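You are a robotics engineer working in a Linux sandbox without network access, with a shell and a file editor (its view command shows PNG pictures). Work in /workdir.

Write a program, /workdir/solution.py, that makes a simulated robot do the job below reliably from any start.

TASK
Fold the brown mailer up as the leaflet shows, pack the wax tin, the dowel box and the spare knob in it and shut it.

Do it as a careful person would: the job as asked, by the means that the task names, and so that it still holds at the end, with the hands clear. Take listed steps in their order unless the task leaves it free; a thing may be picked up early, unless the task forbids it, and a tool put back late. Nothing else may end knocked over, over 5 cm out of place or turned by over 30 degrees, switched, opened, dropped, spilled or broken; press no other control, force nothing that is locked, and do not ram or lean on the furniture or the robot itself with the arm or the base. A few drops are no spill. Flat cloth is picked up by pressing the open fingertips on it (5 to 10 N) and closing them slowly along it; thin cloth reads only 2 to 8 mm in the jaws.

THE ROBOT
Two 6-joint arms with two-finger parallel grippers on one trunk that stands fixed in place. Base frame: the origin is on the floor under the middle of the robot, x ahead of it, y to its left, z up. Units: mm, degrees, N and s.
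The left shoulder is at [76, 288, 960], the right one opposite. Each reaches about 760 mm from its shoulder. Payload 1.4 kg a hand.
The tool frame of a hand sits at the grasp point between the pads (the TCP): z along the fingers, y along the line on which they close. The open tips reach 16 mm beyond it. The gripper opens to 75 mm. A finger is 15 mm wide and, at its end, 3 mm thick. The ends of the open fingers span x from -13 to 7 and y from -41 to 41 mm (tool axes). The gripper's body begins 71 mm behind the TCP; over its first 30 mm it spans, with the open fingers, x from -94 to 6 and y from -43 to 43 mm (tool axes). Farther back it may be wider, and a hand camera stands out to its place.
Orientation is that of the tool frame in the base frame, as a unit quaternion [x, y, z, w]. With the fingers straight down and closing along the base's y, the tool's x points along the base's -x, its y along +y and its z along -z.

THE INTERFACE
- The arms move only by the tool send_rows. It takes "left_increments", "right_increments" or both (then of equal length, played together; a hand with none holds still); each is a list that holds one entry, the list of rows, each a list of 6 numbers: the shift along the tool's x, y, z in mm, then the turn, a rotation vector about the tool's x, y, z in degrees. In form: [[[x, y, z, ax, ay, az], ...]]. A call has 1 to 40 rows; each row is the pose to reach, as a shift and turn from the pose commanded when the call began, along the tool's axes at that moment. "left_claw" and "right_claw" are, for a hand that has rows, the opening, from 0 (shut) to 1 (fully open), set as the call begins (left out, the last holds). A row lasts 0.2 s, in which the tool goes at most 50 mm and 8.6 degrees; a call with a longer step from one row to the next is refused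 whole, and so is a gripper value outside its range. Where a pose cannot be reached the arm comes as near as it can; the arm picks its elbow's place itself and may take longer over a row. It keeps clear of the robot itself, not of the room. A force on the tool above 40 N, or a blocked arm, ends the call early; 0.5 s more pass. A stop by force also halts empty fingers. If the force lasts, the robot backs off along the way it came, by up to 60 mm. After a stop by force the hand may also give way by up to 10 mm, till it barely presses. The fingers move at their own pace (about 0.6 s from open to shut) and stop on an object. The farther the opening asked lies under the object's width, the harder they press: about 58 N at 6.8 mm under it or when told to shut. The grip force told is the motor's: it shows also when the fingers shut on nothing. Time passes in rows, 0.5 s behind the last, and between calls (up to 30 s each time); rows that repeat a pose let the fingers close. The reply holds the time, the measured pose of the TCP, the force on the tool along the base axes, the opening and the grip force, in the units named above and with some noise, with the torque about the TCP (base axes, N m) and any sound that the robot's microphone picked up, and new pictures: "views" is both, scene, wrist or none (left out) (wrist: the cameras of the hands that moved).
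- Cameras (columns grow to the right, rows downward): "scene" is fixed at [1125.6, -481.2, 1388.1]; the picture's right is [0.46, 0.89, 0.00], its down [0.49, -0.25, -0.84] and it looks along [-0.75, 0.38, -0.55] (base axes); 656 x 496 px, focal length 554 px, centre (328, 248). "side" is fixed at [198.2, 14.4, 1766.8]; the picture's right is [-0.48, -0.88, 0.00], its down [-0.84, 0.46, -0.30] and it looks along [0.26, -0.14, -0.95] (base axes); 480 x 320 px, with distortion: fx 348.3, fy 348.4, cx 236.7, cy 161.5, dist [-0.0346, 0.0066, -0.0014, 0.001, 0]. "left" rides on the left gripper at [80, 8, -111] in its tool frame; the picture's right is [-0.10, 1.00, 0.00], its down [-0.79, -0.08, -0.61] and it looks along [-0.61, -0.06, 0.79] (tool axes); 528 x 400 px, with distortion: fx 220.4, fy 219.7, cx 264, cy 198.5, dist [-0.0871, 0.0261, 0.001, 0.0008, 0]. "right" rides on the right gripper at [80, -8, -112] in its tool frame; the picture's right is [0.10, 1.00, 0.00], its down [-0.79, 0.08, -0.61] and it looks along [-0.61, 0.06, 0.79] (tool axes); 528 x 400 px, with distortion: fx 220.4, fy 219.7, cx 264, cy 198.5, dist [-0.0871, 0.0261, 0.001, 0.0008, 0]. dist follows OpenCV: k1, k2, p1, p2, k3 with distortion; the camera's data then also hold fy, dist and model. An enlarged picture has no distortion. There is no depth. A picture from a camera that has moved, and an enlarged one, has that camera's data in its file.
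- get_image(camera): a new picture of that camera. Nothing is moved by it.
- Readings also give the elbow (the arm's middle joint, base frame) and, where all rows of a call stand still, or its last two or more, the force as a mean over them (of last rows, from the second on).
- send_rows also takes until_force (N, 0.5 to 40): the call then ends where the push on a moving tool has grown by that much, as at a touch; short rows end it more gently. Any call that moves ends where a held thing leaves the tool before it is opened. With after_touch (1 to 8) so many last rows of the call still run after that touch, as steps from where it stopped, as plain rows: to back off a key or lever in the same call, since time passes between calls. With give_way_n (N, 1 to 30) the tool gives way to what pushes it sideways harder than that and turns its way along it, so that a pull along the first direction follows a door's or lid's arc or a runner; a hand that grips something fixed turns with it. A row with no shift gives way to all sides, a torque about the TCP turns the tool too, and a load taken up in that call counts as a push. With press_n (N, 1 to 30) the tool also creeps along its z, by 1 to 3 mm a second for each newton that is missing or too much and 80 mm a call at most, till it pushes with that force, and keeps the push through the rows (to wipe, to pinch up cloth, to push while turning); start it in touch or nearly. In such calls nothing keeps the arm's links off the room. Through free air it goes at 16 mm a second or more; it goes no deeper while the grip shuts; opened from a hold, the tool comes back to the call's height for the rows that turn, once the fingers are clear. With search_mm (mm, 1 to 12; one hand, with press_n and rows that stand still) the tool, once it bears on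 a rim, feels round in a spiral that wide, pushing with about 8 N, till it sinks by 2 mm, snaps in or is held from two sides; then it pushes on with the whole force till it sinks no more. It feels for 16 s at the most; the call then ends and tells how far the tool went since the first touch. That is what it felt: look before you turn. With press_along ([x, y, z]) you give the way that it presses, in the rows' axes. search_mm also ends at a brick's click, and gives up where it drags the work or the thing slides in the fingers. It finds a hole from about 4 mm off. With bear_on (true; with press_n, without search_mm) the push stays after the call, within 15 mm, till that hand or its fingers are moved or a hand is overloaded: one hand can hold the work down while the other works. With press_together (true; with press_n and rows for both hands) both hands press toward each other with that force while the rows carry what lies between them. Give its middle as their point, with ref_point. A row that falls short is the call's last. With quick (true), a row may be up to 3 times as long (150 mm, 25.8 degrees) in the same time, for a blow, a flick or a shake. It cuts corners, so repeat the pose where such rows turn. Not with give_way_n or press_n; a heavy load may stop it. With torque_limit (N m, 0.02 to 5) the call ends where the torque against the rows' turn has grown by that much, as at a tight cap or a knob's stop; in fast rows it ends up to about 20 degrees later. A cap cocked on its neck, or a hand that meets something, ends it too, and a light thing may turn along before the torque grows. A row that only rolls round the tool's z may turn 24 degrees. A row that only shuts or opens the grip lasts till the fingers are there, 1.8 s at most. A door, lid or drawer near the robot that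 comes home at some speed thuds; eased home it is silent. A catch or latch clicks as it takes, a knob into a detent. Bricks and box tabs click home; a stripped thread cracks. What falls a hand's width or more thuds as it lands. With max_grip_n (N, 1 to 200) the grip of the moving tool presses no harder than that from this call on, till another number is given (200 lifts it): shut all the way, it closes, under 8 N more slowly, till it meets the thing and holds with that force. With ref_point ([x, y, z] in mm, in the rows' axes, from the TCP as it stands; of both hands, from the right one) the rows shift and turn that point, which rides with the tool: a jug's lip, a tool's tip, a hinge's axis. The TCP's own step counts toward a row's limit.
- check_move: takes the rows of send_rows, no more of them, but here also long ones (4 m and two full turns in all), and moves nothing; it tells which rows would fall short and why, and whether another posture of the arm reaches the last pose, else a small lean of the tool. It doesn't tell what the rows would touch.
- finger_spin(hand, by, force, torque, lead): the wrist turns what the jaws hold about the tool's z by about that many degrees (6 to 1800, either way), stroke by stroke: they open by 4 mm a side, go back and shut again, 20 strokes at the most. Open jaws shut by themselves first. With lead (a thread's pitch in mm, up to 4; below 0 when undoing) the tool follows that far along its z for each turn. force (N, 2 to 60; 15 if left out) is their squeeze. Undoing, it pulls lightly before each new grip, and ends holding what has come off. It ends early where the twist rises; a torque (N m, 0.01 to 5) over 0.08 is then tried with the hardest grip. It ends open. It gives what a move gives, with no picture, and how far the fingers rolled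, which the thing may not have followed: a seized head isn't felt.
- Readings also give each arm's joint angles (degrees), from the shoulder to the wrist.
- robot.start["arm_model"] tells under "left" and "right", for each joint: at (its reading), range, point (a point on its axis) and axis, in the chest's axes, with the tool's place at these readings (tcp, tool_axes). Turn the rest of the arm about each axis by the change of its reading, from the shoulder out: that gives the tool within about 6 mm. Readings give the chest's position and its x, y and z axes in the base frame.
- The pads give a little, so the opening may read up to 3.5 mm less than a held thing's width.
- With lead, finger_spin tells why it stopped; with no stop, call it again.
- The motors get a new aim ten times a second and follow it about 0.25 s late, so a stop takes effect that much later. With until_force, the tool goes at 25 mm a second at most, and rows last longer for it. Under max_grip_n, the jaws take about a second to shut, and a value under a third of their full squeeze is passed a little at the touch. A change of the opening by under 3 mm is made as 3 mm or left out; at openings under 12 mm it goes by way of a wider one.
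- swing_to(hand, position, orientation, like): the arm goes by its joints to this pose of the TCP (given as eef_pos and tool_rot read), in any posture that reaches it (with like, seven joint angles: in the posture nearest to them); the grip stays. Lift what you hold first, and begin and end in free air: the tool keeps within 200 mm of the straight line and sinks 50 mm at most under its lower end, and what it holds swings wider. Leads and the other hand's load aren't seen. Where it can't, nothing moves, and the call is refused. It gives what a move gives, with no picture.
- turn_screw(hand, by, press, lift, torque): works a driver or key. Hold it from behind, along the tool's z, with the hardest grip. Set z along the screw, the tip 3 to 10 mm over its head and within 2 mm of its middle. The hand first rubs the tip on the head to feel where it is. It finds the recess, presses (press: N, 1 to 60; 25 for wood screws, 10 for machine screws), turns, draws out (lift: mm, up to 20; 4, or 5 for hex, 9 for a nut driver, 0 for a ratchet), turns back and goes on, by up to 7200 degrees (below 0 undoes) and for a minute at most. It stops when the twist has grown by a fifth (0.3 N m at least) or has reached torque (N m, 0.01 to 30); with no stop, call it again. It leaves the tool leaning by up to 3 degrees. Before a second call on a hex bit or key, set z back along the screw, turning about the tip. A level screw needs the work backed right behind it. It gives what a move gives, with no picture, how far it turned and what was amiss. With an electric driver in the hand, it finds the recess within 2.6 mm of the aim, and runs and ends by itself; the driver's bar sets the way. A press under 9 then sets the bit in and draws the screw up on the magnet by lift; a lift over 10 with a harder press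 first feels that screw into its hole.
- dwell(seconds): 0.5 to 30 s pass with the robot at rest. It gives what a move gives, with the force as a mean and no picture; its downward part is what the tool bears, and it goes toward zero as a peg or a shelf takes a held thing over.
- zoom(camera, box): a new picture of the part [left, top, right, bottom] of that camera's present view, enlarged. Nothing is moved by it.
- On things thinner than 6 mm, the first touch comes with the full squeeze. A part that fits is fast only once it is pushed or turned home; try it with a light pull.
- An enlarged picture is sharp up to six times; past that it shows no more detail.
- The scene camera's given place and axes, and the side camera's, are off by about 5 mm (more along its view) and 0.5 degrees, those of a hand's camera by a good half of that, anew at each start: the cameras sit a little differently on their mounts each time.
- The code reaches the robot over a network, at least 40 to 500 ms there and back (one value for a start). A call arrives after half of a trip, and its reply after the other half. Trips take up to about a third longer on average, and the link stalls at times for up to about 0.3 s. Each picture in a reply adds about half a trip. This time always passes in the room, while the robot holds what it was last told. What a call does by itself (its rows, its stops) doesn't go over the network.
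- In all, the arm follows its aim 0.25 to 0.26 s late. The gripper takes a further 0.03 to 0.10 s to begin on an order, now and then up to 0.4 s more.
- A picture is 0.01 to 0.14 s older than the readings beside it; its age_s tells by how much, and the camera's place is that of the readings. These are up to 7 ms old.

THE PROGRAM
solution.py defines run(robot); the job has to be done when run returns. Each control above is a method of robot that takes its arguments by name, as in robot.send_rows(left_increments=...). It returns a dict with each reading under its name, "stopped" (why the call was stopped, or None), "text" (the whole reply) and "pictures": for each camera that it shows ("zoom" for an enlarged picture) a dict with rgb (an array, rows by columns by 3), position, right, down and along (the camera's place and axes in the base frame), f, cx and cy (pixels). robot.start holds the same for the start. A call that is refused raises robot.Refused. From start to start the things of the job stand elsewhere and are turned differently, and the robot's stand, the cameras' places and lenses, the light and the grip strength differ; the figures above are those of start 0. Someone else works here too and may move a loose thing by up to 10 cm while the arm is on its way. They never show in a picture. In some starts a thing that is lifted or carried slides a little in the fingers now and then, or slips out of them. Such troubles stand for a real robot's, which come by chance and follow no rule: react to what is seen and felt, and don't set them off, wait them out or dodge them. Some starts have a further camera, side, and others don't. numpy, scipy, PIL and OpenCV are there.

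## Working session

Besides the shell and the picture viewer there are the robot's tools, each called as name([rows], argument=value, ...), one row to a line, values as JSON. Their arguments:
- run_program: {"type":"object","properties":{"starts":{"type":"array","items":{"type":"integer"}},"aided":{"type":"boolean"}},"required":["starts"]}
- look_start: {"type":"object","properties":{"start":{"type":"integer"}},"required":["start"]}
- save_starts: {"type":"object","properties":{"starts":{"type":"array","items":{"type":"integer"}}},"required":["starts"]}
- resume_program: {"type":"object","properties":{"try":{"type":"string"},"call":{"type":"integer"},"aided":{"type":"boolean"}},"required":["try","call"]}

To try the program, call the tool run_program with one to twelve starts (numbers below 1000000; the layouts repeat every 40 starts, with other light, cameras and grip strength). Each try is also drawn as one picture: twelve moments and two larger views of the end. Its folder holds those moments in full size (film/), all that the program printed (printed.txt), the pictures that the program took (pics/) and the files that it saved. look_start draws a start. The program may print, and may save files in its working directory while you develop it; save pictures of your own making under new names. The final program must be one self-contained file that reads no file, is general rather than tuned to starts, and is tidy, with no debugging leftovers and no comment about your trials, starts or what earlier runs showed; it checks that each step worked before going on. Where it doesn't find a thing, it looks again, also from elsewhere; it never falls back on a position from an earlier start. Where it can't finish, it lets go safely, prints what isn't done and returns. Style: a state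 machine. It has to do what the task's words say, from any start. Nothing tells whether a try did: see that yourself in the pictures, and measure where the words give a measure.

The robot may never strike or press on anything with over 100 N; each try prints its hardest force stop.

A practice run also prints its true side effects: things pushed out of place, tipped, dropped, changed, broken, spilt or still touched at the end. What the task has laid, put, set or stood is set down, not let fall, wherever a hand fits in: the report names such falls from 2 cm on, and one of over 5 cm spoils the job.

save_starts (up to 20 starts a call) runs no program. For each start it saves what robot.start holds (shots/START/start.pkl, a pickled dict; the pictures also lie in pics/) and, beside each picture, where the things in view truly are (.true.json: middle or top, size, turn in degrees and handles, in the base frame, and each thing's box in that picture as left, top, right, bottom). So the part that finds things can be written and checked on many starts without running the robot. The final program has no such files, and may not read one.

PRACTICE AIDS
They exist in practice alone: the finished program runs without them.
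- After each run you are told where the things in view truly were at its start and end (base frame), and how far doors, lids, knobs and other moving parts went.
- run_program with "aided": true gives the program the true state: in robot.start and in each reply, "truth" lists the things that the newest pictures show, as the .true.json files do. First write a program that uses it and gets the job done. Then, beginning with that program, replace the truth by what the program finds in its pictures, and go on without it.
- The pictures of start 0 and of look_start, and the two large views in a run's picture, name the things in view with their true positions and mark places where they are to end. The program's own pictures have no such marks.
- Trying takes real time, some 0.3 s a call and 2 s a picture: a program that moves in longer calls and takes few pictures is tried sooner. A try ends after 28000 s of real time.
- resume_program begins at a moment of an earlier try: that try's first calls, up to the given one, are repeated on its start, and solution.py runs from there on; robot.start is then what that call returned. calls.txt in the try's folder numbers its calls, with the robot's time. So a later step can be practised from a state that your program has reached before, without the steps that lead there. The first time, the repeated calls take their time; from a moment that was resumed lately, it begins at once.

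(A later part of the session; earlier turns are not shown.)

run_program(starts=[126,127,128,129,130,131])

```text
start 126: the program ran to its end; ended at 1264 s after 636 calls; force stops 1, the hardest at 40 N; side effects: none; picture: runs/105_start126/film.png
truly, at the start (base frame, mm): brown mailer middle [416.0, -89.0, 741.0], turned -109.0 degrees; wax tin middle [675.0, 125.0, 750.0], turned 85.0 degrees; brown mailer inside top [420.0, -90.0, 742.0], turned -109.0 degrees; dowel box middle [615.0, -239.0, 752.0], turned -83.0 degrees; spare knob middle [455.0, -347.0, 751.0], turned -62.0 degrees; brown mailer right inner wall middle [358.0, -261.0, 741.0], turned to 0.0 degrees (shut 90.0, open 0.0); brown mailer right wall top middle [367.0, -233.0, 741.0], turned to 0.0 degrees (shut 90.0, open 0.0); brown mailer right outer wall middle [377.0, -206.0, 741.0], turned to 0.0 degrees (shut 90.0, open 0.0); brown mailer right front ear middle [301.0, -175.0, 741.0], turned to -0.0 degrees (shut 90.0, open 0.0); brown mailer left front ear middle [376.0, 49.0, 741.0], turned to -0.0 degrees (shut 90.0, open 0.0); brown mailer front wall middle [337.0, -63.0, 741.0], turned to 0.0 degrees (shut 90.0, open 0.0); brown mailer right back ear middle [455.0, -227.0, 741.0], turned to 0.0 degrees (shut 90.0, open 0.0); brown mailer left outer wall middle [455.0, 28.0, 741.0], turned to -0.0 degrees (shut 90.0, open 0.0); brown mailer left wall top middle [464.0, 55.0, 741.0], turned to -0.0 degrees (shut 90.0, open 0.0); brown mailer right lid wing middle [540.0, -244.0, 741.0], turned to 0.0 degrees (shut 90.0, open 0.0); brown mailer left inner wall middle [474.0, 83.0, 741.0], turned to -0.0 degrees (shut 90.0, open 0.0)
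truly, at the end (base frame, mm): brown mailer middle [372.0, 2.0, 741.0], turned -97.0 degrees; wax tin middle [391.0, 37.0, 752.0], turned 108.0 degrees; brown mailer inside top [376.0, 2.0, 742.0], turned -97.0 degrees; dowel box middle [369.0, -38.0, 752.0], turned -10.0 degrees; spare knob middle [350.0, 11.0, 753.0], turned -101.0 degrees; brown mailer right wall top middle [361.0, -91.0, 795.0], turned to 94.1 degrees (shut 90.0, open 0.0); brown mailer left wall top middle [384.0, 95.0, 795.0], turned to 87.8 degrees (shut 90.0, open 0.0); brown mailer right front ear middle [329.0, -87.0, 767.0], turned to 89.5 degrees (shut 90.0, open 0.0); brown mailer right lid wing middle [361.0, -80.0, 773.0], turned to 102.4 degrees (shut 90.0, open 0.0); brown mailer right outer wall middle [360.0, -93.0, 768.0], turned to 89.5 degrees (shut 90.0, open 0.0); brown mailer right inner wall middle [361.0, -88.0, 768.0], turned to 85.1 degrees (shut 90.0, open 0.0); brown mailer right back ear middle [391.0, -95.0, 766.0], turned to 89.5 degrees (shut 90.0, open 0.0); brown mailer left front ear middle [352.0, 99.0, 767.0], turned to 89.5 degrees (shut 90.0, open 0.0); brown mailer lid middle [372.0, 2.0, 793.0], turned to 90.8 degrees (shut 90.0, open 0.0); brown mailer left lid wing middle [382.0, 86.0, 773.0], turned to 100.5 degrees (shut 90.0, open 0.0); brown mailer left outer wall middle [384.0, 97.0, 768.0], turned to 89.5 degrees (shut 90.0, open 0.0)
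truly, parts that move: brown mailer right inner wall turns from 90 (shut) to 0 (open) degrees: 0 at the start, 0 to 107.4 on the way, 85.1 at the end; brown mailer right wall top turns from 90 (shut) to 0 (open) degrees: 0 at the start, -0.5 to 103.4 on the way, 94.1 at the end; brown mailer right outer wall turns from 90 (shut) to 0 (open) degrees: 0 at the start, -2.1 to 90.5 on the way, 89.5 at the end; brown mailer right front ear turns from 90 (shut) to 0 (open) degrees: -0 at the start, -16.9 to 155 on the way, 89.5 at the end; brown mailer left front ear turns from 90 (shut) to 0 (open) degrees: -0 at the start, -16.9 to 156.9 on the way, 89.5 at the end; brown mailer front wall turns from 90 (shut) to 0 (open) degrees: 0 at the start, -23.6 to 148.3 on the way, 89 at the end; brown mailer right back ear turns from 90 (shut) to 0 (open) degrees: 0 at the start, -3.4 to 153.5 on the way, 89.5 at the end; brown mailer left outer wall turns from 90 (shut) to 0 (open) degrees: -0 at the start, -0.2 to 90.5 on the way, 89.5 at the end
The mailer is folded, packed and shut.

start 127: the program ran to its end; ended at 1032 s after 575 calls; force stops 1, the hardest at 40 N; side effects: none; picture: runs/105_start127/film.png
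truly, at the start (base frame, mm): brown mailer middle [393.0, 86.0, 741.0], turned -160.0 degrees; wax tin middle [467.0, 322.0, 750.0], turned 144.0 degrees; brown mailer inside top [394.0, 82.0, 742.0], turned -160.0 degrees; dowel box middle [355.0, -351.0, 750.0], turned -78.0 degrees; spare knob middle [249.0, -172.0, 751.0], turned 2.0 degrees; brown mailer right lid wing middle [349.0, -108.0, 741.0], turned to 0.0 degrees (shut 90.0, open 0.0); brown mailer right back ear middle [310.0, -31.0, 741.0], turned to 0.0 degrees (shut 90.0, open 0.0); brown mailer lid middle [450.0, -69.0, 741.0], turned to -0.0 degrees (shut 90.0, open 0.0); brown mailer tuck flap middle [477.0, -143.0, 741.0], turned to -0.0 degrees (shut 90.0, open 0.0); brown mailer right wall top middle [250.0, 33.0, 741.0], turned to 0.0 degrees (shut 90.0, open 0.0); brown mailer right inner wall middle [223.0, 23.0, 741.0], turned to 0.0 degrees (shut 90.0, open 0.0); brown mailer right outer wall middle [277.0, 43.0, 741.0], turned to -0.0 degrees (shut 90.0, open 0.0); brown mailer back wall middle [421.0, 8.0, 741.0], turned to -0.0 degrees (shut 90.0, open 0.0); brown mailer right front ear middle [254.0, 121.0, 741.0], turned to -0.0 degrees (shut 90.0, open 0.0); brown mailer front wall middle [364.0, 163.0, 741.0], turned to 0.0 degrees (shut 90.0, open 0.0); brown mailer left lid wing middle [551.0, -34.0, 741.0], turned to 0.0 degrees (shut 90.0, open 0.0)
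truly, at the end (base frame, mm): brown mailer middle [379.0, 1.0, 741.0], turned -97.0 degrees; wax tin middle [396.0, 35.0, 752.0], turned 165.0 degrees; brown mailer inside top [383.0, 0.0, 742.0], turned -97.0 degrees; dowel box middle [371.0, -40.0, 752.0], turned -7.0 degrees; spare knob middle [355.0, 8.0, 753.0], turned -52.0 degrees; brown mailer right wall top middle [367.0, -92.0, 795.0], turned to 87.1 degrees (shut 90.0, open 0.0); brown mailer left wall top middle [390.0, 94.0, 795.0], turned to 87.1 degrees (shut 90.0, open 0.0); brown mailer right front ear middle [336.0, -88.0, 767.0], turned to 89.5 degrees (shut 90.0, open 0.0); brown mailer right lid wing middle [367.0, -82.0, 773.0], turned to 100.7 degrees (shut 90.0, open 0.0); brown mailer right outer wall middle [367.0, -94.0, 768.0], turned to 89.5 degrees (shut 90.0, open 0.0); brown mailer right inner wall middle [368.0, -89.0, 769.0], turned to 92.1 degrees (shut 90.0, open 0.0); brown mailer right back ear middle [398.0, -96.0, 766.0], turned to 89.5 degrees (shut 90.0, open 0.0); brown mailer left front ear middle [358.0, 98.0, 767.0], turned to 89.5 degrees (shut 90.0, open 0.0); brown mailer lid middle [379.0, 1.0, 793.0], turned to 90.8 degrees (shut 90.0, open 0.0); brown mailer left lid wing middle [387.0, 84.0, 773.0], turned to 101.2 degrees (shut 90.0, open 0.0); brown mailer left outer wall middle [390.0, 96.0, 768.0], turned to 89.5 degrees (shut 90.0, open 0.0)
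truly, parts that move: brown mailer right lid wing turns from 90 (shut) to 0 (open) degrees: 0 at the start, -0.3 to 169.3 on the way, 100.7 at the end; brown mailer right back ear turns from 90 (shut) to 0 (open) degrees: 0 at the start, -2.4 to 152.8 on the way, 89.5 at the end; brown mailer lid turns from 90 (shut) to 0 (open) degrees: -0 at the start, -34.1 to 90.8 on the way, 90.8 at the end; brown mailer tuck flap turns from 90 (shut) to 0 (open) degrees: -0 at the start, -4.8 to 114.6 on the way, 88.8 at the end; brown mailer right wall top turns from 90 (shut) to 0 (open) degrees: 0 at the start, -0.4 to 100.9 on the way, 87.1 at the end; brown mailer right inner wall turns from 90 (shut) to 0 (open) degrees: 0 at the start, 0 to 108.2 on the way, 92.1 at the end; brown mailer right outer wall turns from 90 (shut) to 0 (open) degrees: -0 at the start, -2.5 to 90.5 on the way, 89.5 at the end; brown mailer back wall turns from 90 (shut) to 0 (open) degrees: -0 at the start, -0.1 to 142.8 on the way, 91.4 at the end
The mailer is folded, packed and shut.

start 128: the program ran to its end; ended at 1063 s after 544 calls; force stops 1, the hardest at 40 N; side effects: none; picture: runs/105_start128/film.png
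truly, at the start (base frame, mm): brown mailer middle [470.0, 67.0, 741.0], turned -133.0 degrees; wax tin middle [408.0, 416.0, 750.0], turned 93.0 degrees; brown mailer inside top [473.0, 64.0, 742.0], turned -133.0 degrees; dowel box middle [474.0, -264.0, 750.0], turned -45.0 degrees; spare knob middle [385.0, -148.0, 751.0], turned -15.0 degrees; brown mailer right inner wall middle [345.0, -65.0, 741.0], turned to 0.0 degrees (shut 90.0, open 0.0); brown mailer right wall top middle [365.0, -44.0, 741.0], turned to 0.0 degrees (shut 90.0, open 0.0); brown mailer right outer wall middle [385.0, -23.0, 741.0], turned to -0.0 degrees (shut 90.0, open 0.0); brown mailer right back ear middle [448.0, -75.0, 741.0], turned to 0.0 degrees (shut 90.0, open 0.0); brown mailer right front ear middle [330.0, 37.0, 741.0], turned to -0.0 degrees (shut 90.0, open 0.0); brown mailer right lid wing middle [517.0, -126.0, 741.0], turned to 0.0 degrees (shut 90.0, open 0.0); brown mailer front wall middle [410.0, 123.0, 741.0], turned to 0.0 degrees (shut 90.0, open 0.0); brown mailer back wall middle [530.0, 10.0, 741.0], turned to -0.0 degrees (shut 90.0, open 0.0); brown mailer left front ear middle [492.0, 208.0, 741.0], turned to -0.0 degrees (shut 90.0, open 0.0); brown mailer lid middle [590.0, -47.0, 741.0], turned to -0.0 degrees (shut 90.0, open 0.0); brown mailer left outer wall middle [554.0, 156.0, 741.0], turned to -0.0 degrees (shut 90.0, open 0.0)
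truly, at the end (base frame, mm): brown mailer middle [372.0, 2.0, 741.0], turned -97.0 degrees; wax tin middle [384.0, 35.0, 752.0], turned 116.0 degrees; brown mailer inside top [375.0, 1.0, 742.0], turned -97.0 degrees; dowel box middle [362.0, -39.0, 752.0], turned -7.0 degrees; spare knob middle [347.0, 8.0, 753.0], turned -67.0 degrees; brown mailer right wall top middle [360.0, -91.0, 795.0], turned to 87.8 degrees (shut 90.0, open 0.0); brown mailer left wall top middle [383.0, 95.0, 795.0], turned to 88.2 degrees (shut 90.0, open 0.0); brown mailer right front ear middle [328.0, -87.0, 767.0], turned to 89.5 degrees (shut 90.0, open 0.0); brown mailer right lid wing middle [360.0, -81.0, 773.0], turned to 101.2 degrees (shut 90.0, open 0.0); brown mailer right outer wall middle [359.0, -94.0, 768.0], turned to 89.5 degrees (shut 90.0, open 0.0); brown mailer right inner wall middle [360.0, -89.0, 769.0], turned to 92.3 degrees (shut 90.0, open 0.0); brown mailer right back ear middle [390.0, -95.0, 766.0], turned to 89.5 degrees (shut 90.0, open 0.0); brown mailer left front ear middle [352.0, 98.0, 767.0], turned to 89.5 degrees (shut 90.0, open 0.0); brown mailer lid middle [371.0, 2.0, 793.0], turned to 90.9 degrees (shut 90.0, open 0.0); brown mailer left lid wing middle [381.0, 85.0, 773.0], turned to 101.4 degrees (shut 90.0, open 0.0); brown mailer left outer wall middle [384.0, 97.0, 768.0], turned to 89.5 degrees (shut 90.0, open 0.0)
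truly, parts that move: brown mailer right inner wall turns from 90 (shut) to 0 (open) degrees: 0 at the start, 0 to 105.7 on the way, 92.3 at the end; brown mailer right wall top turns from 90 (shut) to 0 (open) degrees: 0 at the start, -0.5 to 103.3 on the way, 87.8 at the end; brown mailer right outer wall turns from 90 (shut) to 0 (open) degrees: -0 at the start, -2.1 to 90.5 on the way, 89.5 at the end; brown mailer right back ear turns from 90 (shut) to 0 (open) degrees: 0 at the start, -3.2 to 151.4 on the way, 89.5 at the end; brown mailer right front ear turns from 90 (shut) to 0 (open) degrees: -0 at the start, -18.6 to 156.9 on the way, 89.5 at the end; brown mailer right lid wing turns from 90 (shut) to 0 (open) degrees: 0 at the start, -0.2 to 170.1 on the way, 101.2 at the end; brown mailer front wall turns from 90 (shut) to 0 (open) degrees: 0 at the start, -24.1 to 149 on the way, 89.2 at the end; brown mailer back wall turns from 90 (shut) to 0 (open) degrees: -0 at the start, -0.1 to 143.3 on the way, 91.4 at the end
The mailer is folded, packed and shut.

start 129: the program ran to its end; ended at 1018 s after 590 calls; force stops 0; side effects: none; picture: runs/105_start129/film.png
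truly, at the start (base frame, mm): brown mailer middle [321.0, 111.0, 741.0], turned -61.0 degrees; wax tin middle [451.0, 451.0, 750.0], turned 166.0 degrees; brown mailer inside top [325.0, 113.0, 742.0], turned -61.0 degrees; dowel box middle [268.0, -310.0, 750.0], turned -151.0 degrees; spare knob middle [451.0, -114.0, 751.0], turned 59.0 degrees; brown mailer right front ear middle [306.0, -31.0, 741.0], turned to -0.0 degrees (shut 90.0, open 0.0); brown mailer left outer wall middle [263.0, 219.0, 741.0], turned to -0.0 degrees (shut 90.0, open 0.0); brown mailer left wall top middle [249.0, 245.0, 741.0], turned to 0.0 degrees (shut 90.0, open 0.0); brown mailer right outer wall middle [380.0, 3.0, 741.0], turned to -0.0 degrees (shut 90.0, open 0.0); brown mailer right wall top middle [394.0, -23.0, 741.0], turned to 0.0 degrees (shut 90.0, open 0.0); brown mailer front wall middle [249.0, 72.0, 741.0], turned to 0.0 degrees (shut 90.0, open 0.0); brown mailer left front ear middle [193.0, 176.0, 741.0], turned to -0.0 degrees (shut 90.0, open 0.0); brown mailer left back ear middle [336.0, 254.0, 741.0], turned to 0.0 degrees (shut 90.0, open 0.0); brown mailer right inner wall middle [408.0, -48.0, 741.0], turned to 0.0 degrees (shut 90.0, open 0.0); brown mailer left inner wall middle [235.0, 270.0, 741.0], turned to 0.0 degrees (shut 90.0, open 0.0); brown mailer back wall middle [394.0, 151.0, 741.0], turned to -0.0 degrees (shut 90.0, open 0.0)
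truly, at the end (base frame, mm): brown mailer middle [373.0, 0.0, 741.0], turned -96.0 degrees; wax tin middle [393.0, 34.0, 752.0], turned -171.0 degrees; brown mailer inside top [377.0, 0.0, 742.0], turned -96.0 degrees; dowel box middle [365.0, -41.0, 752.0], turned 174.0 degrees; spare knob middle [353.0, 11.0, 753.0], turned -36.0 degrees; brown mailer right wall top middle [363.0, -93.0, 795.0], turned to 86.6 degrees (shut 90.0, open 0.0); brown mailer left wall top middle [383.0, 93.0, 795.0], turned to 87.4 degrees (shut 90.0, open 0.0); brown mailer right front ear middle [332.0, -90.0, 767.0], turned to 89.5 degrees (shut 90.0, open 0.0); brown mailer right lid wing middle [363.0, -83.0, 773.0], turned to 101.4 degrees (shut 90.0, open 0.0); brown mailer right outer wall middle [363.0, -95.0, 768.0], turned to 89.5 degrees (shut 90.0, open 0.0); brown mailer right inner wall middle [364.0, -91.0, 769.0], turned to 93.2 degrees (shut 90.0, open 0.0); brown mailer right back ear middle [394.0, -96.0, 766.0], turned to 89.5 degrees (shut 90.0, open 0.0); brown mailer left front ear middle [351.0, 97.0, 767.0], turned to 89.5 degrees (shut 90.0, open 0.0); brown mailer lid middle [373.0, 0.0, 793.0], turned to 90.9 degrees (shut 90.0, open 0.0); brown mailer left lid wing middle [381.0, 83.0, 773.0], turned to 102.4 degrees (shut 90.0, open 0.0); brown mailer left outer wall middle [383.0, 96.0, 768.0], turned to 89.5 degrees (shut 90.0, open 0.0)
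truly, parts that move: brown mailer right front ear turns from 90 (shut) to 0 (open) degrees: -0 at the start, -6.4 to 158.7 on the way, 89.5 at the end; brown mailer left outer wall turns from 90 (shut) to 0 (open) degrees: -0 at the start, -0.1 to 90.5 on the way, 89.5 at the end; brown mailer left wall top turns from 90 (shut) to 0 (open) degrees: 0 at the start, -0.1 to 103.2 on the way, 87.4 at the end; brown mailer right outer wall turns from 90 (shut) to 0 (open) degrees: -0 at the start, -2.2 to 90.3 on the way, 89.5 at the end; brown mailer right wall top turns from 90 (shut) to 0 (open) degrees: 0 at the start, -0.6 to 99.3 on the way, 86.6 at the end; brown mailer front wall turns from 90 (shut) to 0 (open) degrees: 0 at the start, -24.5 to 143.2 on the way, 89.2 at the end; brown mailer left front ear turns from 90 (shut) to 0 (open) degrees: -0 at the start, -6.4 to 154.2 on the way, 89.5 at the end; brown mailer left back ear turns from 90 (shut) to 0 (open) degrees: 0 at the start, 0 to 153.4 on the way, 89.5 at the end
In "clear": a move was stopped (stopped in row 8 (right hand): the held thing left the tool; the commanded pose is now the measured one).
The mailer is folded, packed and shut.

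start 130: the program ran to its end; ended at 1184 s after 635 calls; force stops 0; side effects: none; picture: runs/105_start130/film.png
truly, at the start (base frame, mm): brown mailer middle [408.0, -151.0, 741.0], turned -10.0 degrees; wax tin middle [356.0, 232.0, 750.0], turned 132.0 degrees; brown mailer inside top [409.0, -147.0, 742.0], turned -10.0 degrees; dowel box middle [361.0, -320.0, 750.0], turned -110.0 degrees; spare knob middle [366.0, -419.0, 751.0], turned -87.0 degrees; brown mailer left back ear middle [307.0, -49.0, 741.0], turned to 0.0 degrees (shut 90.0, open 0.0); brown mailer left lid wing middle [333.0, 33.0, 741.0], turned to 0.0 degrees (shut 90.0, open 0.0); brown mailer left wall top middle [258.0, -123.0, 741.0], turned to 0.0 degrees (shut 90.0, open 0.0); brown mailer left inner wall middle [230.0, -118.0, 741.0], turned to 0.0 degrees (shut 90.0, open 0.0); brown mailer left outer wall middle [287.0, -128.0, 741.0], turned to -0.0 degrees (shut 90.0, open 0.0); brown mailer left front ear middle [277.0, -209.0, 741.0], turned to -0.0 degrees (shut 90.0, open 0.0); brown mailer back wall middle [423.0, -69.0, 741.0], turned to -0.0 degrees (shut 90.0, open 0.0); brown mailer lid middle [438.0, 11.0, 741.0], turned to -0.0 degrees (shut 90.0, open 0.0); brown mailer front wall middle [393.0, -232.0, 741.0], turned to 0.0 degrees (shut 90.0, open 0.0); brown mailer tuck flap middle [452.0, 89.0, 741.0], turned to -0.0 degrees (shut 90.0, open 0.0); brown mailer right lid wing middle [544.0, -6.0, 741.0], turned to 0.0 degrees (shut 90.0, open 0.0)
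truly, at the end (base frame, mm): brown mailer middle [368.0, -5.0, 741.0], turned -97.0 degrees; wax tin middle [386.0, 30.0, 752.0], turned 156.0 degrees; brown mailer inside top [372.0, -6.0, 742.0], turned -97.0 degrees; dowel box middle [363.0, -47.0, 752.0], turned 173.0 degrees; spare knob middle [346.0, -1.0, 753.0], turned -124.0 degrees; brown mailer right wall top middle [357.0, -98.0, 795.0], turned to 93.4 degrees (shut 90.0, open 0.0); brown mailer left wall top middle [379.0, 88.0, 795.0], turned to 94.5 degrees (shut 90.0, open 0.0); brown mailer right lid wing middle [356.0, -88.0, 773.0], turned to 101.8 degrees (shut 90.0, open 0.0); brown mailer right front ear middle [325.0, -94.0, 767.0], turned to 89.5 degrees (shut 90.0, open 0.0); brown mailer right outer wall middle [356.0, -100.0, 768.0], turned to 89.5 degrees (shut 90.0, open 0.0); brown mailer right inner wall middle [357.0, -95.0, 768.0], turned to 85.8 degrees (shut 90.0, open 0.0); brown mailer right back ear middle [387.0, -102.0, 766.0], turned to 89.5 degrees (shut 90.0, open 0.0); brown mailer left front ear middle [347.0, 92.0, 767.0], turned to 89.5 degrees (shut 90.0, open 0.0); brown mailer lid middle [367.0, -5.0, 793.0], turned to 90.8 degrees (shut 90.0, open 0.0); brown mailer left lid wing middle [376.0, 78.0, 773.0], turned to 100.2 degrees (shut 90.0, open 0.0); brown mailer left outer wall middle [379.0, 90.0, 768.0], turned to 89.5 degrees (shut 90.0, open 0.0)
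truly, parts that move: brown mailer left back ear turns from 90 (shut) to 0 (open) degrees: 0 at the start, 0 to 150.6 on the way, 89.5 at the end; brown mailer left lid wing turns from 90 (shut) to 0 (open) degrees: 0 at the start, 0 to 168.6 on the way, 100.2 at the end; brown mailer left wall top turns from 90 (shut) to 0 (open) degrees: 0 at the start, -0.1 to 100.9 on the way, 94.5 at the end; brown mailer left inner wall turns from 90 (shut) to 0 (open) degrees: 0 at the start, 0 to 108.4 on the way, 84.7 at the end; brown mailer left outer wall turns from 90 (shut) to 0 (open) degrees: -0 at the start, -1.3 to 90.5 on the way, 89.5 at the end; brown mailer left front ear turns from 90 (shut) to 0 (open) degrees: -0 at the start, -13 to 155.3 on the way, 89.5 at the end; brown mailer back wall turns from 90 (shut) to 0 (open) degrees: -0 at the start, -0.1 to 142.8 on the way, 91.4 at the end; brown mailer lid turns from 90 (shut) to 0 (open) degrees: -0 at the start, -35.5 to 90.8 on the way, 90.8 at the end
The mailer is folded, packed and shut.

start 131: the program ran to its end; ended at 1277 s after 595 calls; force stops 0; side effects: none; picture: runs/105_start131/film.png
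truly, at the start (base frame, mm): brown mailer middle [356.0, 104.0, 741.0], turned -178.0 degrees; wax tin middle [337.0, 273.0, 750.0], turned -59.0 degrees; brown mailer inside top [356.0, 100.0, 742.0], turned -178.0 degrees; dowel box middle [577.0, -330.0, 750.0], turned -76.0 degrees; spare knob middle [388.0, -227.0, 751.0], turned -161.0 degrees; brown mailer tuck flap middle [365.0, -139.0, 741.0], turned to -0.0 degrees (shut 90.0, open 0.0); brown mailer right outer wall middle [233.0, 100.0, 741.0], turned to -0.0 degrees (shut 90.0, open 0.0); brown mailer front wall middle [353.0, 187.0, 741.0], turned to 0.0 degrees (shut 90.0, open 0.0); brown mailer back wall middle [359.0, 21.0, 741.0], turned to -0.0 degrees (shut 90.0, open 0.0); brown mailer right front ear middle [235.0, 181.0, 741.0], turned to -0.0 degrees (shut 90.0, open 0.0); brown mailer lid middle [362.0, -60.0, 741.0], turned to -0.0 degrees (shut 90.0, open 0.0); brown mailer right wall top middle [204.0, 99.0, 741.0], turned to -0.0 degrees (shut 90.0, open 0.0); brown mailer right back ear middle [241.0, 18.0, 741.0], turned to 0.0 degrees (shut 90.0, open 0.0); brown mailer right inner wall middle [175.0, 97.0, 741.0], turned to -0.0 degrees (shut 90.0, open 0.0); brown mailer right lid wing middle [255.0, -66.0, 741.0], turned to 0.0 degrees (shut 90.0, open 0.0); brown mailer left lid wing middle [470.0, -58.0, 741.0], turned to 0.0 degrees (shut 90.0, open 0.0)
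truly, at the end (base frame, mm): brown mailer middle [359.0, 0.0, 741.0], turned -98.0 degrees; wax tin middle [377.0, 32.0, 752.0], turned -37.0 degrees; brown mailer inside top [363.0, -1.0, 742.0], turned -98.0 degrees; dowel box middle [352.0, -42.0, 752.0], turned -9.0 degrees; spare knob middle [337.0, 7.0, 753.0], turned 162.0 degrees; brown mailer right wall top middle [345.0, -93.0, 795.0], turned to 88.7 degrees (shut 90.0, open 0.0); brown mailer left wall top middle [372.0, 92.0, 795.0], turned to 88.1 degrees (shut 90.0, open 0.0); brown mailer right lid wing middle [345.0, -83.0, 773.0], turned to 100.8 degrees (shut 90.0, open 0.0); brown mailer right front ear middle [314.0, -88.0, 767.0], turned to 89.5 degrees (shut 90.0, open 0.0); brown mailer right outer wall middle [345.0, -95.0, 768.0], turned to 89.5 degrees (shut 90.0, open 0.0); brown mailer right inner wall middle [346.0, -90.0, 769.0], turned to 90.7 degrees (shut 90.0, open 0.0); brown mailer right back ear middle [376.0, -97.0, 766.0], turned to 89.5 degrees (shut 90.0, open 0.0); brown mailer left front ear middle [341.0, 97.0, 767.0], turned to 89.5 degrees (shut 90.0, open 0.0); brown mailer lid middle [359.0, 0.0, 793.0], turned to 90.8 degrees (shut 90.0, open 0.0); brown mailer left lid wing middle [369.0, 83.0, 773.0], turned to 100.2 degrees (shut 90.0, open 0.0); brown mailer left outer wall middle [373.0, 95.0, 768.0], turned to 89.5 degrees (shut 90.0, open 0.0)
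truly, parts that move: brown mailer tuck flap turns from 90 (shut) to 0 (open) degrees: -0 at the start, -4.2 to 114.6 on the way, 88.7 at the end; brown mailer right outer wall turns from 90 (shut) to 0 (open) degrees: -0 at the start, -2.1 to 90.5 on the way, 89.5 at the end; brown mailer front wall turns from 90 (shut) to 0 (open) degrees: 0 at the start, -25.1 to 146 on the way, 89.1 at the end; brown mailer back wall turns from 90 (shut) to 0 (open) degrees: -0 at the start, -0 to 143.5 on the way, 91.4 at the end; brown mailer right front ear turns from 90 (shut) to 0 (open) degrees: -0 at the start, -10.8 to 153.7 on the way, 89.5 at the end; brown mailer lid turns from 90 (shut) to 0 (open) degrees: -0 at the start, -34.7 to 90.8 on the way, 90.8 at the end; brown mailer right wall top turns from 90 (shut) to 0 (open) degrees: -0 at the start, -0.5 to 103.5 on the way, 88.7 at the end; brown mailer right back ear turns from 90 (shut) to 0 (open) degrees: 0 at the start, -3.8 to 151 on the way, 89.5 at the end
In "pack": a move was stopped (stopped in row 11 (right hand): the held thing left the tool; the commanded pose is now the measured one).
The mailer is folded, packed and shut.
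```

```bash
cd /workdir && grep -n -E "suppress|Stopped|except " solution.py | cut -c1-170; echo; sed -n 1,200p dev/aid.py | head -120; cat dev/exp.py; cat dev/mk.sh dev/l.sh
```

```text
9:from contextlib import suppress
1268:    with suppress(Trouble):  # the jolt of that can stop the arm
1280:    with suppress(Trouble):
1318:    except Trouble:  # left standing on its back wall, the blank would be hard to take again
1472:    except Trouble:  # the jolt of the jaws can stop the hands, which then lose their push
1773:                except self.setbacks as trouble:
1777:        except Stuck as stuck:
1890:            with suppress(*self.setbacks):
1914:            with suppress(*self.setbacks):



# ================= dev overlay
import sys, pickle, os, time
np.set_printoptions(precision=1, suppress=True, linewidth=220)
LOG = open('log.txt', 'w')
_print = print
def log(*a): _print(*a, file=LOG, flush=True)
def print(*a): _print(*a); log('>>', *a)
NAMES={FRONT:'front wall',BACK:'back wall',LID:'lid',TUCK:'tuck flap'}
for _n,_s in (('right',1),('left',-1)):
    for _k,_v in ((FRONT_EAR,'front ear'),(BACK_EAR,'back ear'),(WING,'lid wing'),(OUTER,'outer wall'),(TOP,'wall top'),(INNER,'inner wall')): NAMES[_k,_s]=_n+' '+_v
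SH={k:''.join(w[0] for w in v.split()) if ' ' in v else v for k,v in NAMES.items()}
class Dev:
    fine = 1.5; chunk = 4; focus = lambda job: job.mailer.points(); n = 0; truth = {}; said = {}; film = ''; verbose = True; job = None; t0 = time.time(); looks = 0; pics = []; override = True; stop = None; offset = None; shown = {}
_call, _play = Rig.call, Rig.play
Rig.force = lambda s, hand: vec(*s.reading[hand + '_force'])
def take(r):
    for t in r.get('truth') or []: Dev.truth[t['name'].replace('brown mailer ', '')] = dict(t, n=Dev.n)
def call(s, control, **k):
    r = _call(s, control, **k); Dev.n += 1; take(r)
    if control == 'send_rows':
        x = [l[:110] for l in r['text'].split('\n') if l and not l.startswith(('left_', 'right_', 'chest', 'clock', 'left joints', 'right joints', 'stops so', 'stopped'))]
        if x or r['stopped']: log('   text', Dev.n, (r['stopped'] or '')[:150], *x)
    return r
def changes():
    m = Dev.truth.get('brown mailer'); out = '%d,%d,%d' % (*m['centre'][:2], m['yaw']) if m else ''
    for k, n in NAMES.items():
        t = Dev.truth.get(n)
        if t and abs(t['now']-Dev.said.get(n, 0)) > Dev.fine: out += ' %s=%.1f' % (SH[k], t['now']); Dev.said[n] = t['now']
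    return out
def shoot(s):
    for c in Dev.film.split():
        take = Dev.job.eyes.develop; Dev.job.eyes.develop = lambda c, p: cv2.imwrite('f%d_%s.jpg' % (Dev.n, c), p['rgb'][..., ::-1])
        try: Dev.job.eyes.take_close(c, Dev.focus(Dev.job))
        finally: del Dev.job.eyes.develop
def play(s, rows, o):
    f = sys._getframe(1); last = ''; all_rows = rows
    while f.f_code.co_name in ('move', 'go', 'grip', 'insist', 'shift', 'swing', 'swing_apart', 'park', 'press_down', 'lift_off', 'back_off', 'let_go', 'take_front'): last = f.f_code.co_name; f = f.f_back
    tag = '%s.%s' % (f.f_code.co_name[:10], last)
    if Dev.film and len(rows) > Dev.chunk and last not in ('swing', 'park', 'swing_apart') and o.get('max_grip_n') is None:
        for k in range(0, len(rows), Dev.chunk):
            _play(s, rows[k:k + Dev.chunk], o)
            if k + Dev.chunk < len(rows):
                shoot(s); log('  .', Dev.n, ' ', *['%s w%.0f %s F%s' % (h[0], s.width(h), Dev.job.mailer.box.local(s.here(h, s.goal[h].point).at).round().astype(int), s.force(h).round().astype(int)) for h in rows[0]], changes())
        rows = []; hands = [h for h in HANDS if h + '_increments' in o]
    else: hands = list(rows[0])
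    try: rows and _play(s, rows, o)
    finally:
        for h in hands: dump('moves', (Dev.n, tag, h, s.joints(h), s.read_pose(h), s.sent[h], s.goal[h].force, [r[h] for r in all_rows[-6:]], s.force(h), h in s.adrift))
        if last not in ('swing', 'park', 'swing_apart'):
            shoot(s)
            log('  .', Dev.n, tag, *['%s w%.0f e%s F%s' % (h[0], s.width(h), (s.here(h, s.goal[h].point).at-s.goal[h].at).round().astype(int), s.force(h).round().astype(int)) for h in hands], changes() if Dev.film else '')
Rig.call, Rig.play = call, play
def pack_sight(s):
    return dict(camera=s.camera, picture={k: (cv2.imencode('.png', v)[1] if k == 'rgb' else v) for k, v in s.picture.items()}, tint=s.table_tint, pose=s.first, mount=tuple(s.mount))
_develop = Eyes.develop
def develop(self, camera, picture):
    s = _develop(self, camera, picture); s.picture = picture; s.first = (s.position, s.axes); s.n = Dev.n
    if not Dev.job.edge: dump('cal', dict(sight=pack_sight(s), truth=Dev.truth))
    return s
Eyes.develop = develop
def dump(name, x):
    with open(name + '.pkl', 'ab') as f: pickle.dump(x, f)
_accept = Job.accept
def accept(job, mailer, reach):
    before, unsure, t0 = mailer.state.copy(), dict(job.unsure), time.time(); global track
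    _track = track; got = []
    def tr(*a): got.append(_track(*a)); return got[0]
    track = tr
    try: ok = _accept(job, mailer, reach)
    finally: track = _track
    first = min(s.n for s in job.sights); Dev.looks += 1
    fresh = {n: t for n, t in Dev.truth.items() if t['n'] >= first}
    dump('looks', dict(k=Dev.looks, n=Dev.n, before=before, unsure=unsure, reach=reach, after=mailer.state.copy(), truth=Dev.truth, fresh=list(fresh), sights=[pack_sight(s) for s in job.sights], offset=Dev.offset))
    out = 'LOOK %d n%d t%d q%.2f %.0f,%.0f,%.1f' % (Dev.looks, Dev.n, job.rig.reading['clock'], got[0], *mailer.state[:3])
    if 'brown mailer' in fresh:
        t = fresh['brown mailer']; true = vec(*t['centre'][:2], t['yaw']); d = mailer.state[:3] - true; d[2] = wrap(d[2])
        if Dev.offset is None and ok: Dev.offset = d.copy(); out += ' offset%s' % d
        d = d - (Dev.offset if Dev.offset is not None else 0); out += ' d%s' % d
        if Dev.override and (np.abs(d).max() > 7 or not ok) and not t.get('tilt'): mailer.state[:3] -= d; out += ' POSE!'
    for k, n in NAMES.items():
        if n in fresh:
            now = fresh[n]['now']; e = mailer[k] - now
            if abs(e) > 4 or abs(now - Dev.shown.get(k, 0)) > 3: out += ' %s=%.0f%+.0f' % (SH[k], now, e); Dev.shown[k] = now
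            if Dev.override and (abs(e) > 9 or not ok): mailer[k] = now; out += '!'
        elif k in unsure or abs(mailer[k] - Dev.shown.get(k, 0)) > 3: out += ' %s~%.0f' % (SH[k], mailer[k]); Dev.shown[k] = mailer[k]
    if Dev.override and 'brown mailer' in fresh and not fresh['brown mailer'].get('tilt'): job.mailer, job.unsure, ok = mailer, {}, True; job.note_obstacles()
    log(out, '(%.0fs)' % (time.time() - t0)); return ok
Job.accept = accept
_find_thing = find_thing
def find_thing(name, sights, *a):
    p = _find_thing(name, sights, *a); t = Dev.truth.get(name)
    dump('things', dict(name=name, args=a, truth=t, sights=[pack_sight(s) for s in sights]))
    log('  thing', name, len(sights), p and '%.0f,%.0f,%.0f' % (*p.origin[:2], p.yaw), *([p.origin[:2] - t['centre'][:2] - (Dev.offset[:2] if Dev.offset is not None else 0), 'yaw%.0f' % wrap(p.yaw - t['yaw']) if name == DOWELS else ''] if p and t else [t and t['centre']])); return p
find_thing.__name__ = 'find_thing'
_find_fallen = find_fallen
def find_fallen(name, sight, near, box, others):
    p = _find_fallen(name, sight, near, box, others); t = Dev.truth.get(name)
    dump('fallen', dict(name=name, near=near, box=(*box.origin[:2], box.yaw), others=[(*o.origin[:2], o.yaw, o.size) for o in others], truth=t, sight=pack_sight(sight)))
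    log('  fallen', name, Dev.n, near[:2], p and '%.0f,%.0f,%.0f %.0fx%.0f loc%s' % (*p.origin[:2], p.yaw, *p.size, Dev.job.mailer.box.local(p.origin)[:2]), *([p.origin[:2] - t['centre'][:2] - (Dev.offset[:2] if Dev.offset is not None else 0), 'z%.0f yaw%.0f tilt%s' % (t['centre'][2], t['yaw'], t.get('tilt'))] if p and t else [t and t['centre']])); return p
def inject(slips):
    """slips: name -> list of (x, dy, height) in the mailer's frame, x on the hand's side"""
    global set_down
    _set_down = set_down
    def g(rig, at, grasp, way=()):
        name = way and Dev.job.taken[0]
        if way and slips.get(name):
            x, dy, h = slips[name].pop(0); box = Dev.job.mailer.box; side = side_of(box, grasp.hand)
            rig.go(grasp.hand, *way, over(box.at(side * x, BERTHS[name][1] + dy), grasp, h), hold=1)
            log('INJECT', name, x); rig.loads.clear(); rig.grip(grasp.hand, 70); raise Trouble('injected slip')
        return _set_down(rig, at, grasp, way)
    set_down = g
STATES = 'survey calibrate clear align pry raise_front raise_back turn square_front ears sides pack wings tuck shut'.split()
def snapshot(job):
    r = job.rig
    return dict(sent=r.sent, goal={h: tuple(g) for h, g in r.goal.items()}, reading={k: v for k, v in r.reading.items() if k not in ('pictures', 'text', 'truth')}, errors=job.eyes.errors, tints=job.eyes.tints, state=job.mailer.state, edge=job.edge, leaflet=job.leaflet, things={n: (*p.origin[:2], p.yaw, p.size) for n, p in job.things.items()}, fallen=job.fallen, stands=job.eyes.stands, packed=job.packed, clicks=job.clicks, unsure=job.unsure, tries=job.tries, dev=(Dev.truth, Dev.offset, Dev.looks, Dev.shown))
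def wrap_state(name):
    f = getattr(Job, name)
    def g(job):
def run(robot):
    Dev.override = False
    Dev.stop = 'raise_back'
    begin(robot).run()
cd /workdir; (cat src/*.py dev/aid.py dev/exp.py; echo "run=guard(run)") > solution.py; mkdir -p dev/old; cp dev/exp.py dev/old/exp_$(ls -d runs/* | sort -V | tail -1 | cut -c6-8)_next.py
# usage: l.sh N [all]  - the log of the N newest runs
for d in $(ls -d /workdir/runs/* | sort -V | tail -${1:-1}); do echo "## $(basename $d)"; if [ -z "$2" ]; then grep -v '^  \.' $d/log.txt; else cat $d/log.txt; fi | cut -c1-210; done
```

```bash
cd /workdir && sed -n 1236,1325p solution.py; echo ...; sed -n 1445,1485p solution.py; grep -h -B0 -A1 "text.*force" runs/08[4-9]_*/log.txt runs/09*/log.txt runs/10*/log.txt 2>/dev/null | cut -c1-200 | head -50
```

```text
    return [placed(spot, first + (last - first) * share, start.yaw + turn * share)
            for share in np.linspace(0, 1, count)]


def placed(spot, at, yaw):
    """The place that has this spot of the mailer at that point."""
    return Place(*(at[:2] - (spin(yaw * Z) @ vec(*spot, 0))[:2]), yaw)


def reaches_front(rig, hand, box):
    """Whether the hand gets over the flat front wall with its fingers straight down."""
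    side = side_of(box, hand)
    return rig.reaches(hand, [Aim(box.at(side * PRY_X, -74, 90), box.hand(0, -2, bearing(side, 0)))]) > 3


def span_front(rig, hand, box, lean, press, grip):
    """Stands one finger on the base and closes the other on the front wall's edge.

    Returns what gives the aims that lean the hand back about the standing finger.
    """
    side = side_of(box, hand)
    tilted = lambda lean: box.hand(0, lean, bearing(side, 0))
    press_down(rig, hand, box.at(side * PRY_X, -74, .8), tilted(lean), OPEN, press, 70)
    rig.grip(hand, 0, force=grip, hold=5)
    inner = vec(0, -side * rig.width(hand) / 2, 16)
    pivot = rig.here(hand, inner).at * vec(1, 1, 0) + box.at(0, 0, 1.6) * Z
    return lambda lean, press=0, up=0: Aim(pivot + up * Z, tilted(lean), press * Z, inner)


def pry_front(rig, hand, box, grip):
    """Levers the edge of the flat front wall up, till it slips off the finger."""
    leaned = span_front(rig, hand, box, -2, 24, grip)
    with suppress(Trouble):  # the jolt of that can stop the arm
        for lean in (0, 10, 17, 24, 31, 40):
            rig.go(hand, leaned(lean, 28), turn=4)
            if rig.width(hand) < 40:
                break
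    rig.shift(hand, 12 * Z, width=OPEN)
    rig.go(hand, leaned(0, up=60))


def push_front_up(rig, hand, box):
    """Folds the half raised front wall over between the jaws, or levers it higher if it is too low for that."""
    leaned = span_front(rig, hand, box, 0, 21, 7)
    with suppress(Trouble):
        rig.go(hand, leaned(2, 24), leaned(25, 24), turn=4)
        if rig.width(hand) > 30:
            rig.go(hand, leaned(56, 24), turn=4, hold=4)
        else:
            rig.go(hand, leaned(38, 24), max_grip_n=16, width=0, turn=4, hold=4)
    if rig.width(hand) > 30:
        rig.shift(hand, 12 * Z, width=OPEN)
        rig.go(hand, leaned(0, up=80))
    else:
        tip, level = rig.here(hand), leaned(0).axes
        rig.go(hand, Aim(tip.at + 3 * Z, tip.axes), Aim(tip.at + 3 * Z, level))
        rig.go(hand, Aim(tip.at + box.along(0, -6, 20), level), width=45)
        lift_off(rig, hand, 50)


def fold_back(rig, hand, box, depth):
    """Tips the base, by the held front wall, over the back wall and down again."""
    side, helper = side_of(box, hand), OTHER[hand]

    def tipped(base, wall, press=0., spring=0., away=0.):
        crease = 56 - away - 112 * cos(min(base, 130)), .8 + 112 * sin(base)
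        return on_front(box, side * TIP_X, wall, side, crease=crease, depth=depth,
                        force=box.axes @ spin(-base * X) @ vec(0, -press, -spring))

    pin = Aim(box.at(-side * 80, 94, 1.6), box.hand(-side * 38, 25, bearing(-side, 0)))
    press_down(rig, helper, pin.at, pin.axes, 0, 14)
    try:
        rig.go(hand, tipped(15, 90, 0, 1), tipped(30, 90, 0, 1), tipped(45, 90, 1, 2), tipped(60, 90, 3, 3),
               tipped(75, 90, 5, 3), tipped(90, 93, 8, 3), tipped(107, 102, 10, 3))
        spring = 3
        for _ in range(2):
            spring += rig.insist(hand, box.along(0, sin(107), cos(107)))
            depth -= (rig.here(hand).at - rig.goal[hand].at) @ rig.goal[hand].axes[:, 2]
            rig.go(hand, tipped(107, 102, 10, spring))
        rig.go(helper, *[pin._replace(at=pin.at + box.along(-side * out, back, up))
                         for out, back, up in ((6, 1, 1), (28, 6, 14), (125, 30, 55), (245, 30, 120))])
        rig.park(helper)
    except Trouble:  # left standing on its back wall, the blank would be hard to take again
        rig.go_on(hand, [tipped(base, 90) for base in range(105, -1, -15)])
        raise
    for base, wall, press in ((118, 112, 8), (130, 120, 5), (140, 125, 3), (146, 127, 2)):
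        rig.go(hand, tipped(base, wall, press, spring))
        spring += rig.insist(hand, box.along(0, sin(base), cos(base)))
    rig.dwell(2.5 * SETTING)
    rig.go(hand, *[tipped(base, wall, away=away) for base, wall, away in (
...
    rig.go(hand, tip(122, 48, 50, 0, 28), tip(112, 56, 40, 0))
    rig.go(hand, tip(108, 64, 35, 15), tip(101, 76, 30, 15), width=30)
    rig.go(hand, tip(87, 78, 27, 15), tip(76, 70, 25, 15), tip(71, 57, 22, 15), step=12)


def raise_side_again(rig, hand, box):
    """One finger pushes the half rolled side wall upright, and the other creases its top and presses it inward."""
    side, tip = side_of(box, hand), partial(at_side, box, hand)

    def on_top(z, press=0):
        return Aim(box.at(side * 90.5, -28, z), tip(0, 0, 52, 0, 18).axes, press * box.along(side * .15, 0, 1),
                   vec(0, side * 16, 2))

    rig.swing(hand, tip(190, 90, 55, -23, 20), 46)
    rig.go(hand, tip(175, 30, 55, -23, 20), tip(130, 30, 55, -23, 26), tip(100, 37, 52, -23, 26), step=15)
    rig.go(hand, on_top(72), on_top(57), width=32, step=6)
    rig.go(hand, on_top(56, 27), hold=4)
    rig.go(hand, on_top(58), on_top(66), step=6)
    rig.go(hand, tip(71, 57, 22, 15), width=30, step=6, turn=4)


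def latch_side(rig, hand, box):
    """Presses the inner wall down and pinches it home, easing the pinch till both tabs are heard to go in."""
    tip, clicks, hold = partial(at_side, box, hand), rig.clicks, rig.goal[OTHER[hand]]
    rig.go(hand, tip(70, 42, 10, 15), tip(70, 24, 0, 15), tip(74, 12, 0, 15), tip(79, 12, 0, 15), step=10)
    try:
        rig.go(hand, tip(93, 12, 0, 0), width=0, step=4, hold=4, max_grip_n=100)
    except Trouble:  # the jolt of the jaws can stop the hands, which then lose their push
        rig.move({hand: [tip(93, 12, 0, 0)], OTHER[hand]: [hold]}, {hand: 0}, step=4, hold=3)
    for grip in (12, 8, 5):
        if rig.clicks < clicks + 2:
            rig.go(hand, tip(93, 10, 0, 0)._replace(force=16 * Z), width=0, hold=4, max_grip_n=grip)
    let_go(rig, hand)


# ------------------------------------------------------------------ packing

TAKING, LOW, OVER_WALLS = 2, 31, 74  # the heights of the fingertips when they take a thing and when they carry it
BERTHS = {KNOB: (-2, -22), TIN: (-36, 13), DOWELS: (43, -2)}  # in the order of packing

# A way to hold a thing: the hand, the bearing of its camera, its lean and the thing's width in its jaws.
   text 197 stopped in row 2 (left hand): the force on the tool passed its limit at 40 N (the readings are from after the stop); the commanded pose is now the mea
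  . 197 pry_front.go l w57 e[0 0 0] F[1 0 5] 
--
   text 219 stopped in row 7 (left hand): the force on the tool passed its limit at 40 N (the readings are from after the stop); the commanded pose is now the mea
  . 219 push_front.go l w53 e[0 0 0] F[1 1 2] 
--
   text 234 stopped in row 1 (left hand): the force on the tool passed its limit at 40 N (the readings are from after the stop); the commanded pose is now the mea
  . 234 push_front.go l w54 e[0 0 0] F[1 1 2] 
--
   text 378 stopped in row 2 (left hand): the force on the tool passed its limit at 40 N (the readings are from after the stop); the commanded pose is now the mea
  . 378 latch_side.go r w6 e[0 0 0] F[ 1  1 -1] 
--
   text 235 stopped in row 2 (left hand): the force on the tool passed its limit at 40 N (the readings are from after the stop); the commanded pose is now the mea
  . 235 pry_front.go l w64 e[0 0 0] F[-1  1  1] 
--
   text 316 stopped in row 2 (left hand): the force on the tool passed its limit at 40 N (the readings are from after the stop); the commanded pose is now the mea
  . 316 latch_side.go r w6 e[0 0 0] F[0 1 0] 
--
   text 188 stopped in row 2 (left hand): the force on the tool passed its limit at 40 N (the readings are from after the stop); the commanded pose is now the mea
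  . 188 pry_front.go l w62 e[0 0 0] F[-1  1  1] 
--
   text 188 stopped in row 2 (left hand): the force on the tool passed its limit at 40 N (the readings are from after the stop); the commanded pose is now the mea
  . 188 pry_front.go l w50 e[0 0 0] F[-2  2  0] 
--
   text 340 stopped in row 2 (left hand): the force on the tool passed its limit at 40 N (the readings are from after the stop); the commanded pose is now the mea
  . 340 latch_side.go r w5 e[0 0 0] F[ 0  0 -1] 
--
   text 411 stopped in row 2 (left hand): the force on the tool passed its limit at 40 N (the readings are from after the stop); the commanded pose is now the mea
  . 411 latch_side.go r w6 e[0 0 0] F[ 2  1 -1] 
--
   text 214 stopped in row 2 (left hand): the force on the tool passed its limit at 40 N (the readings are from after the stop); the commanded pose is now the mea
  . 214 pry_front.go l w59 e[0 0 0] F[-1  1  0] 
--
   text 398 stopped in row 2 (left hand): the force on the tool passed its limit at 40 N (the readings are from after the stop); the commanded pose is now the mea
  . 398 latch_side.go r w6 e[0 0 0] F[0 2 1] 
--
   text 400 stopped in row 7 (left hand): the force on the tool passed its limit at 40 N (the readings are from after the stop); the commanded pose is now the mea
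  . 400 push_front.go l w3 e[0 0 0] F[-1  0  1] 
--
   text 544 stopped in row 2 (left hand): the force on the tool passed its limit at 40 N (the readings are from after the stop); the commanded pose is now the mea
  . 544 latch_side.go r w6 e[0 0 0] F[ 0  0 -1] 
--
   text 220 stopped in row 6 (left hand): the force on the tool passed its limit at 40 N (the readings are from after the stop); the commanded pose is now the mea
  . 220 push_front.go l w65 e[0 0 0] F[0 0 0] 
```

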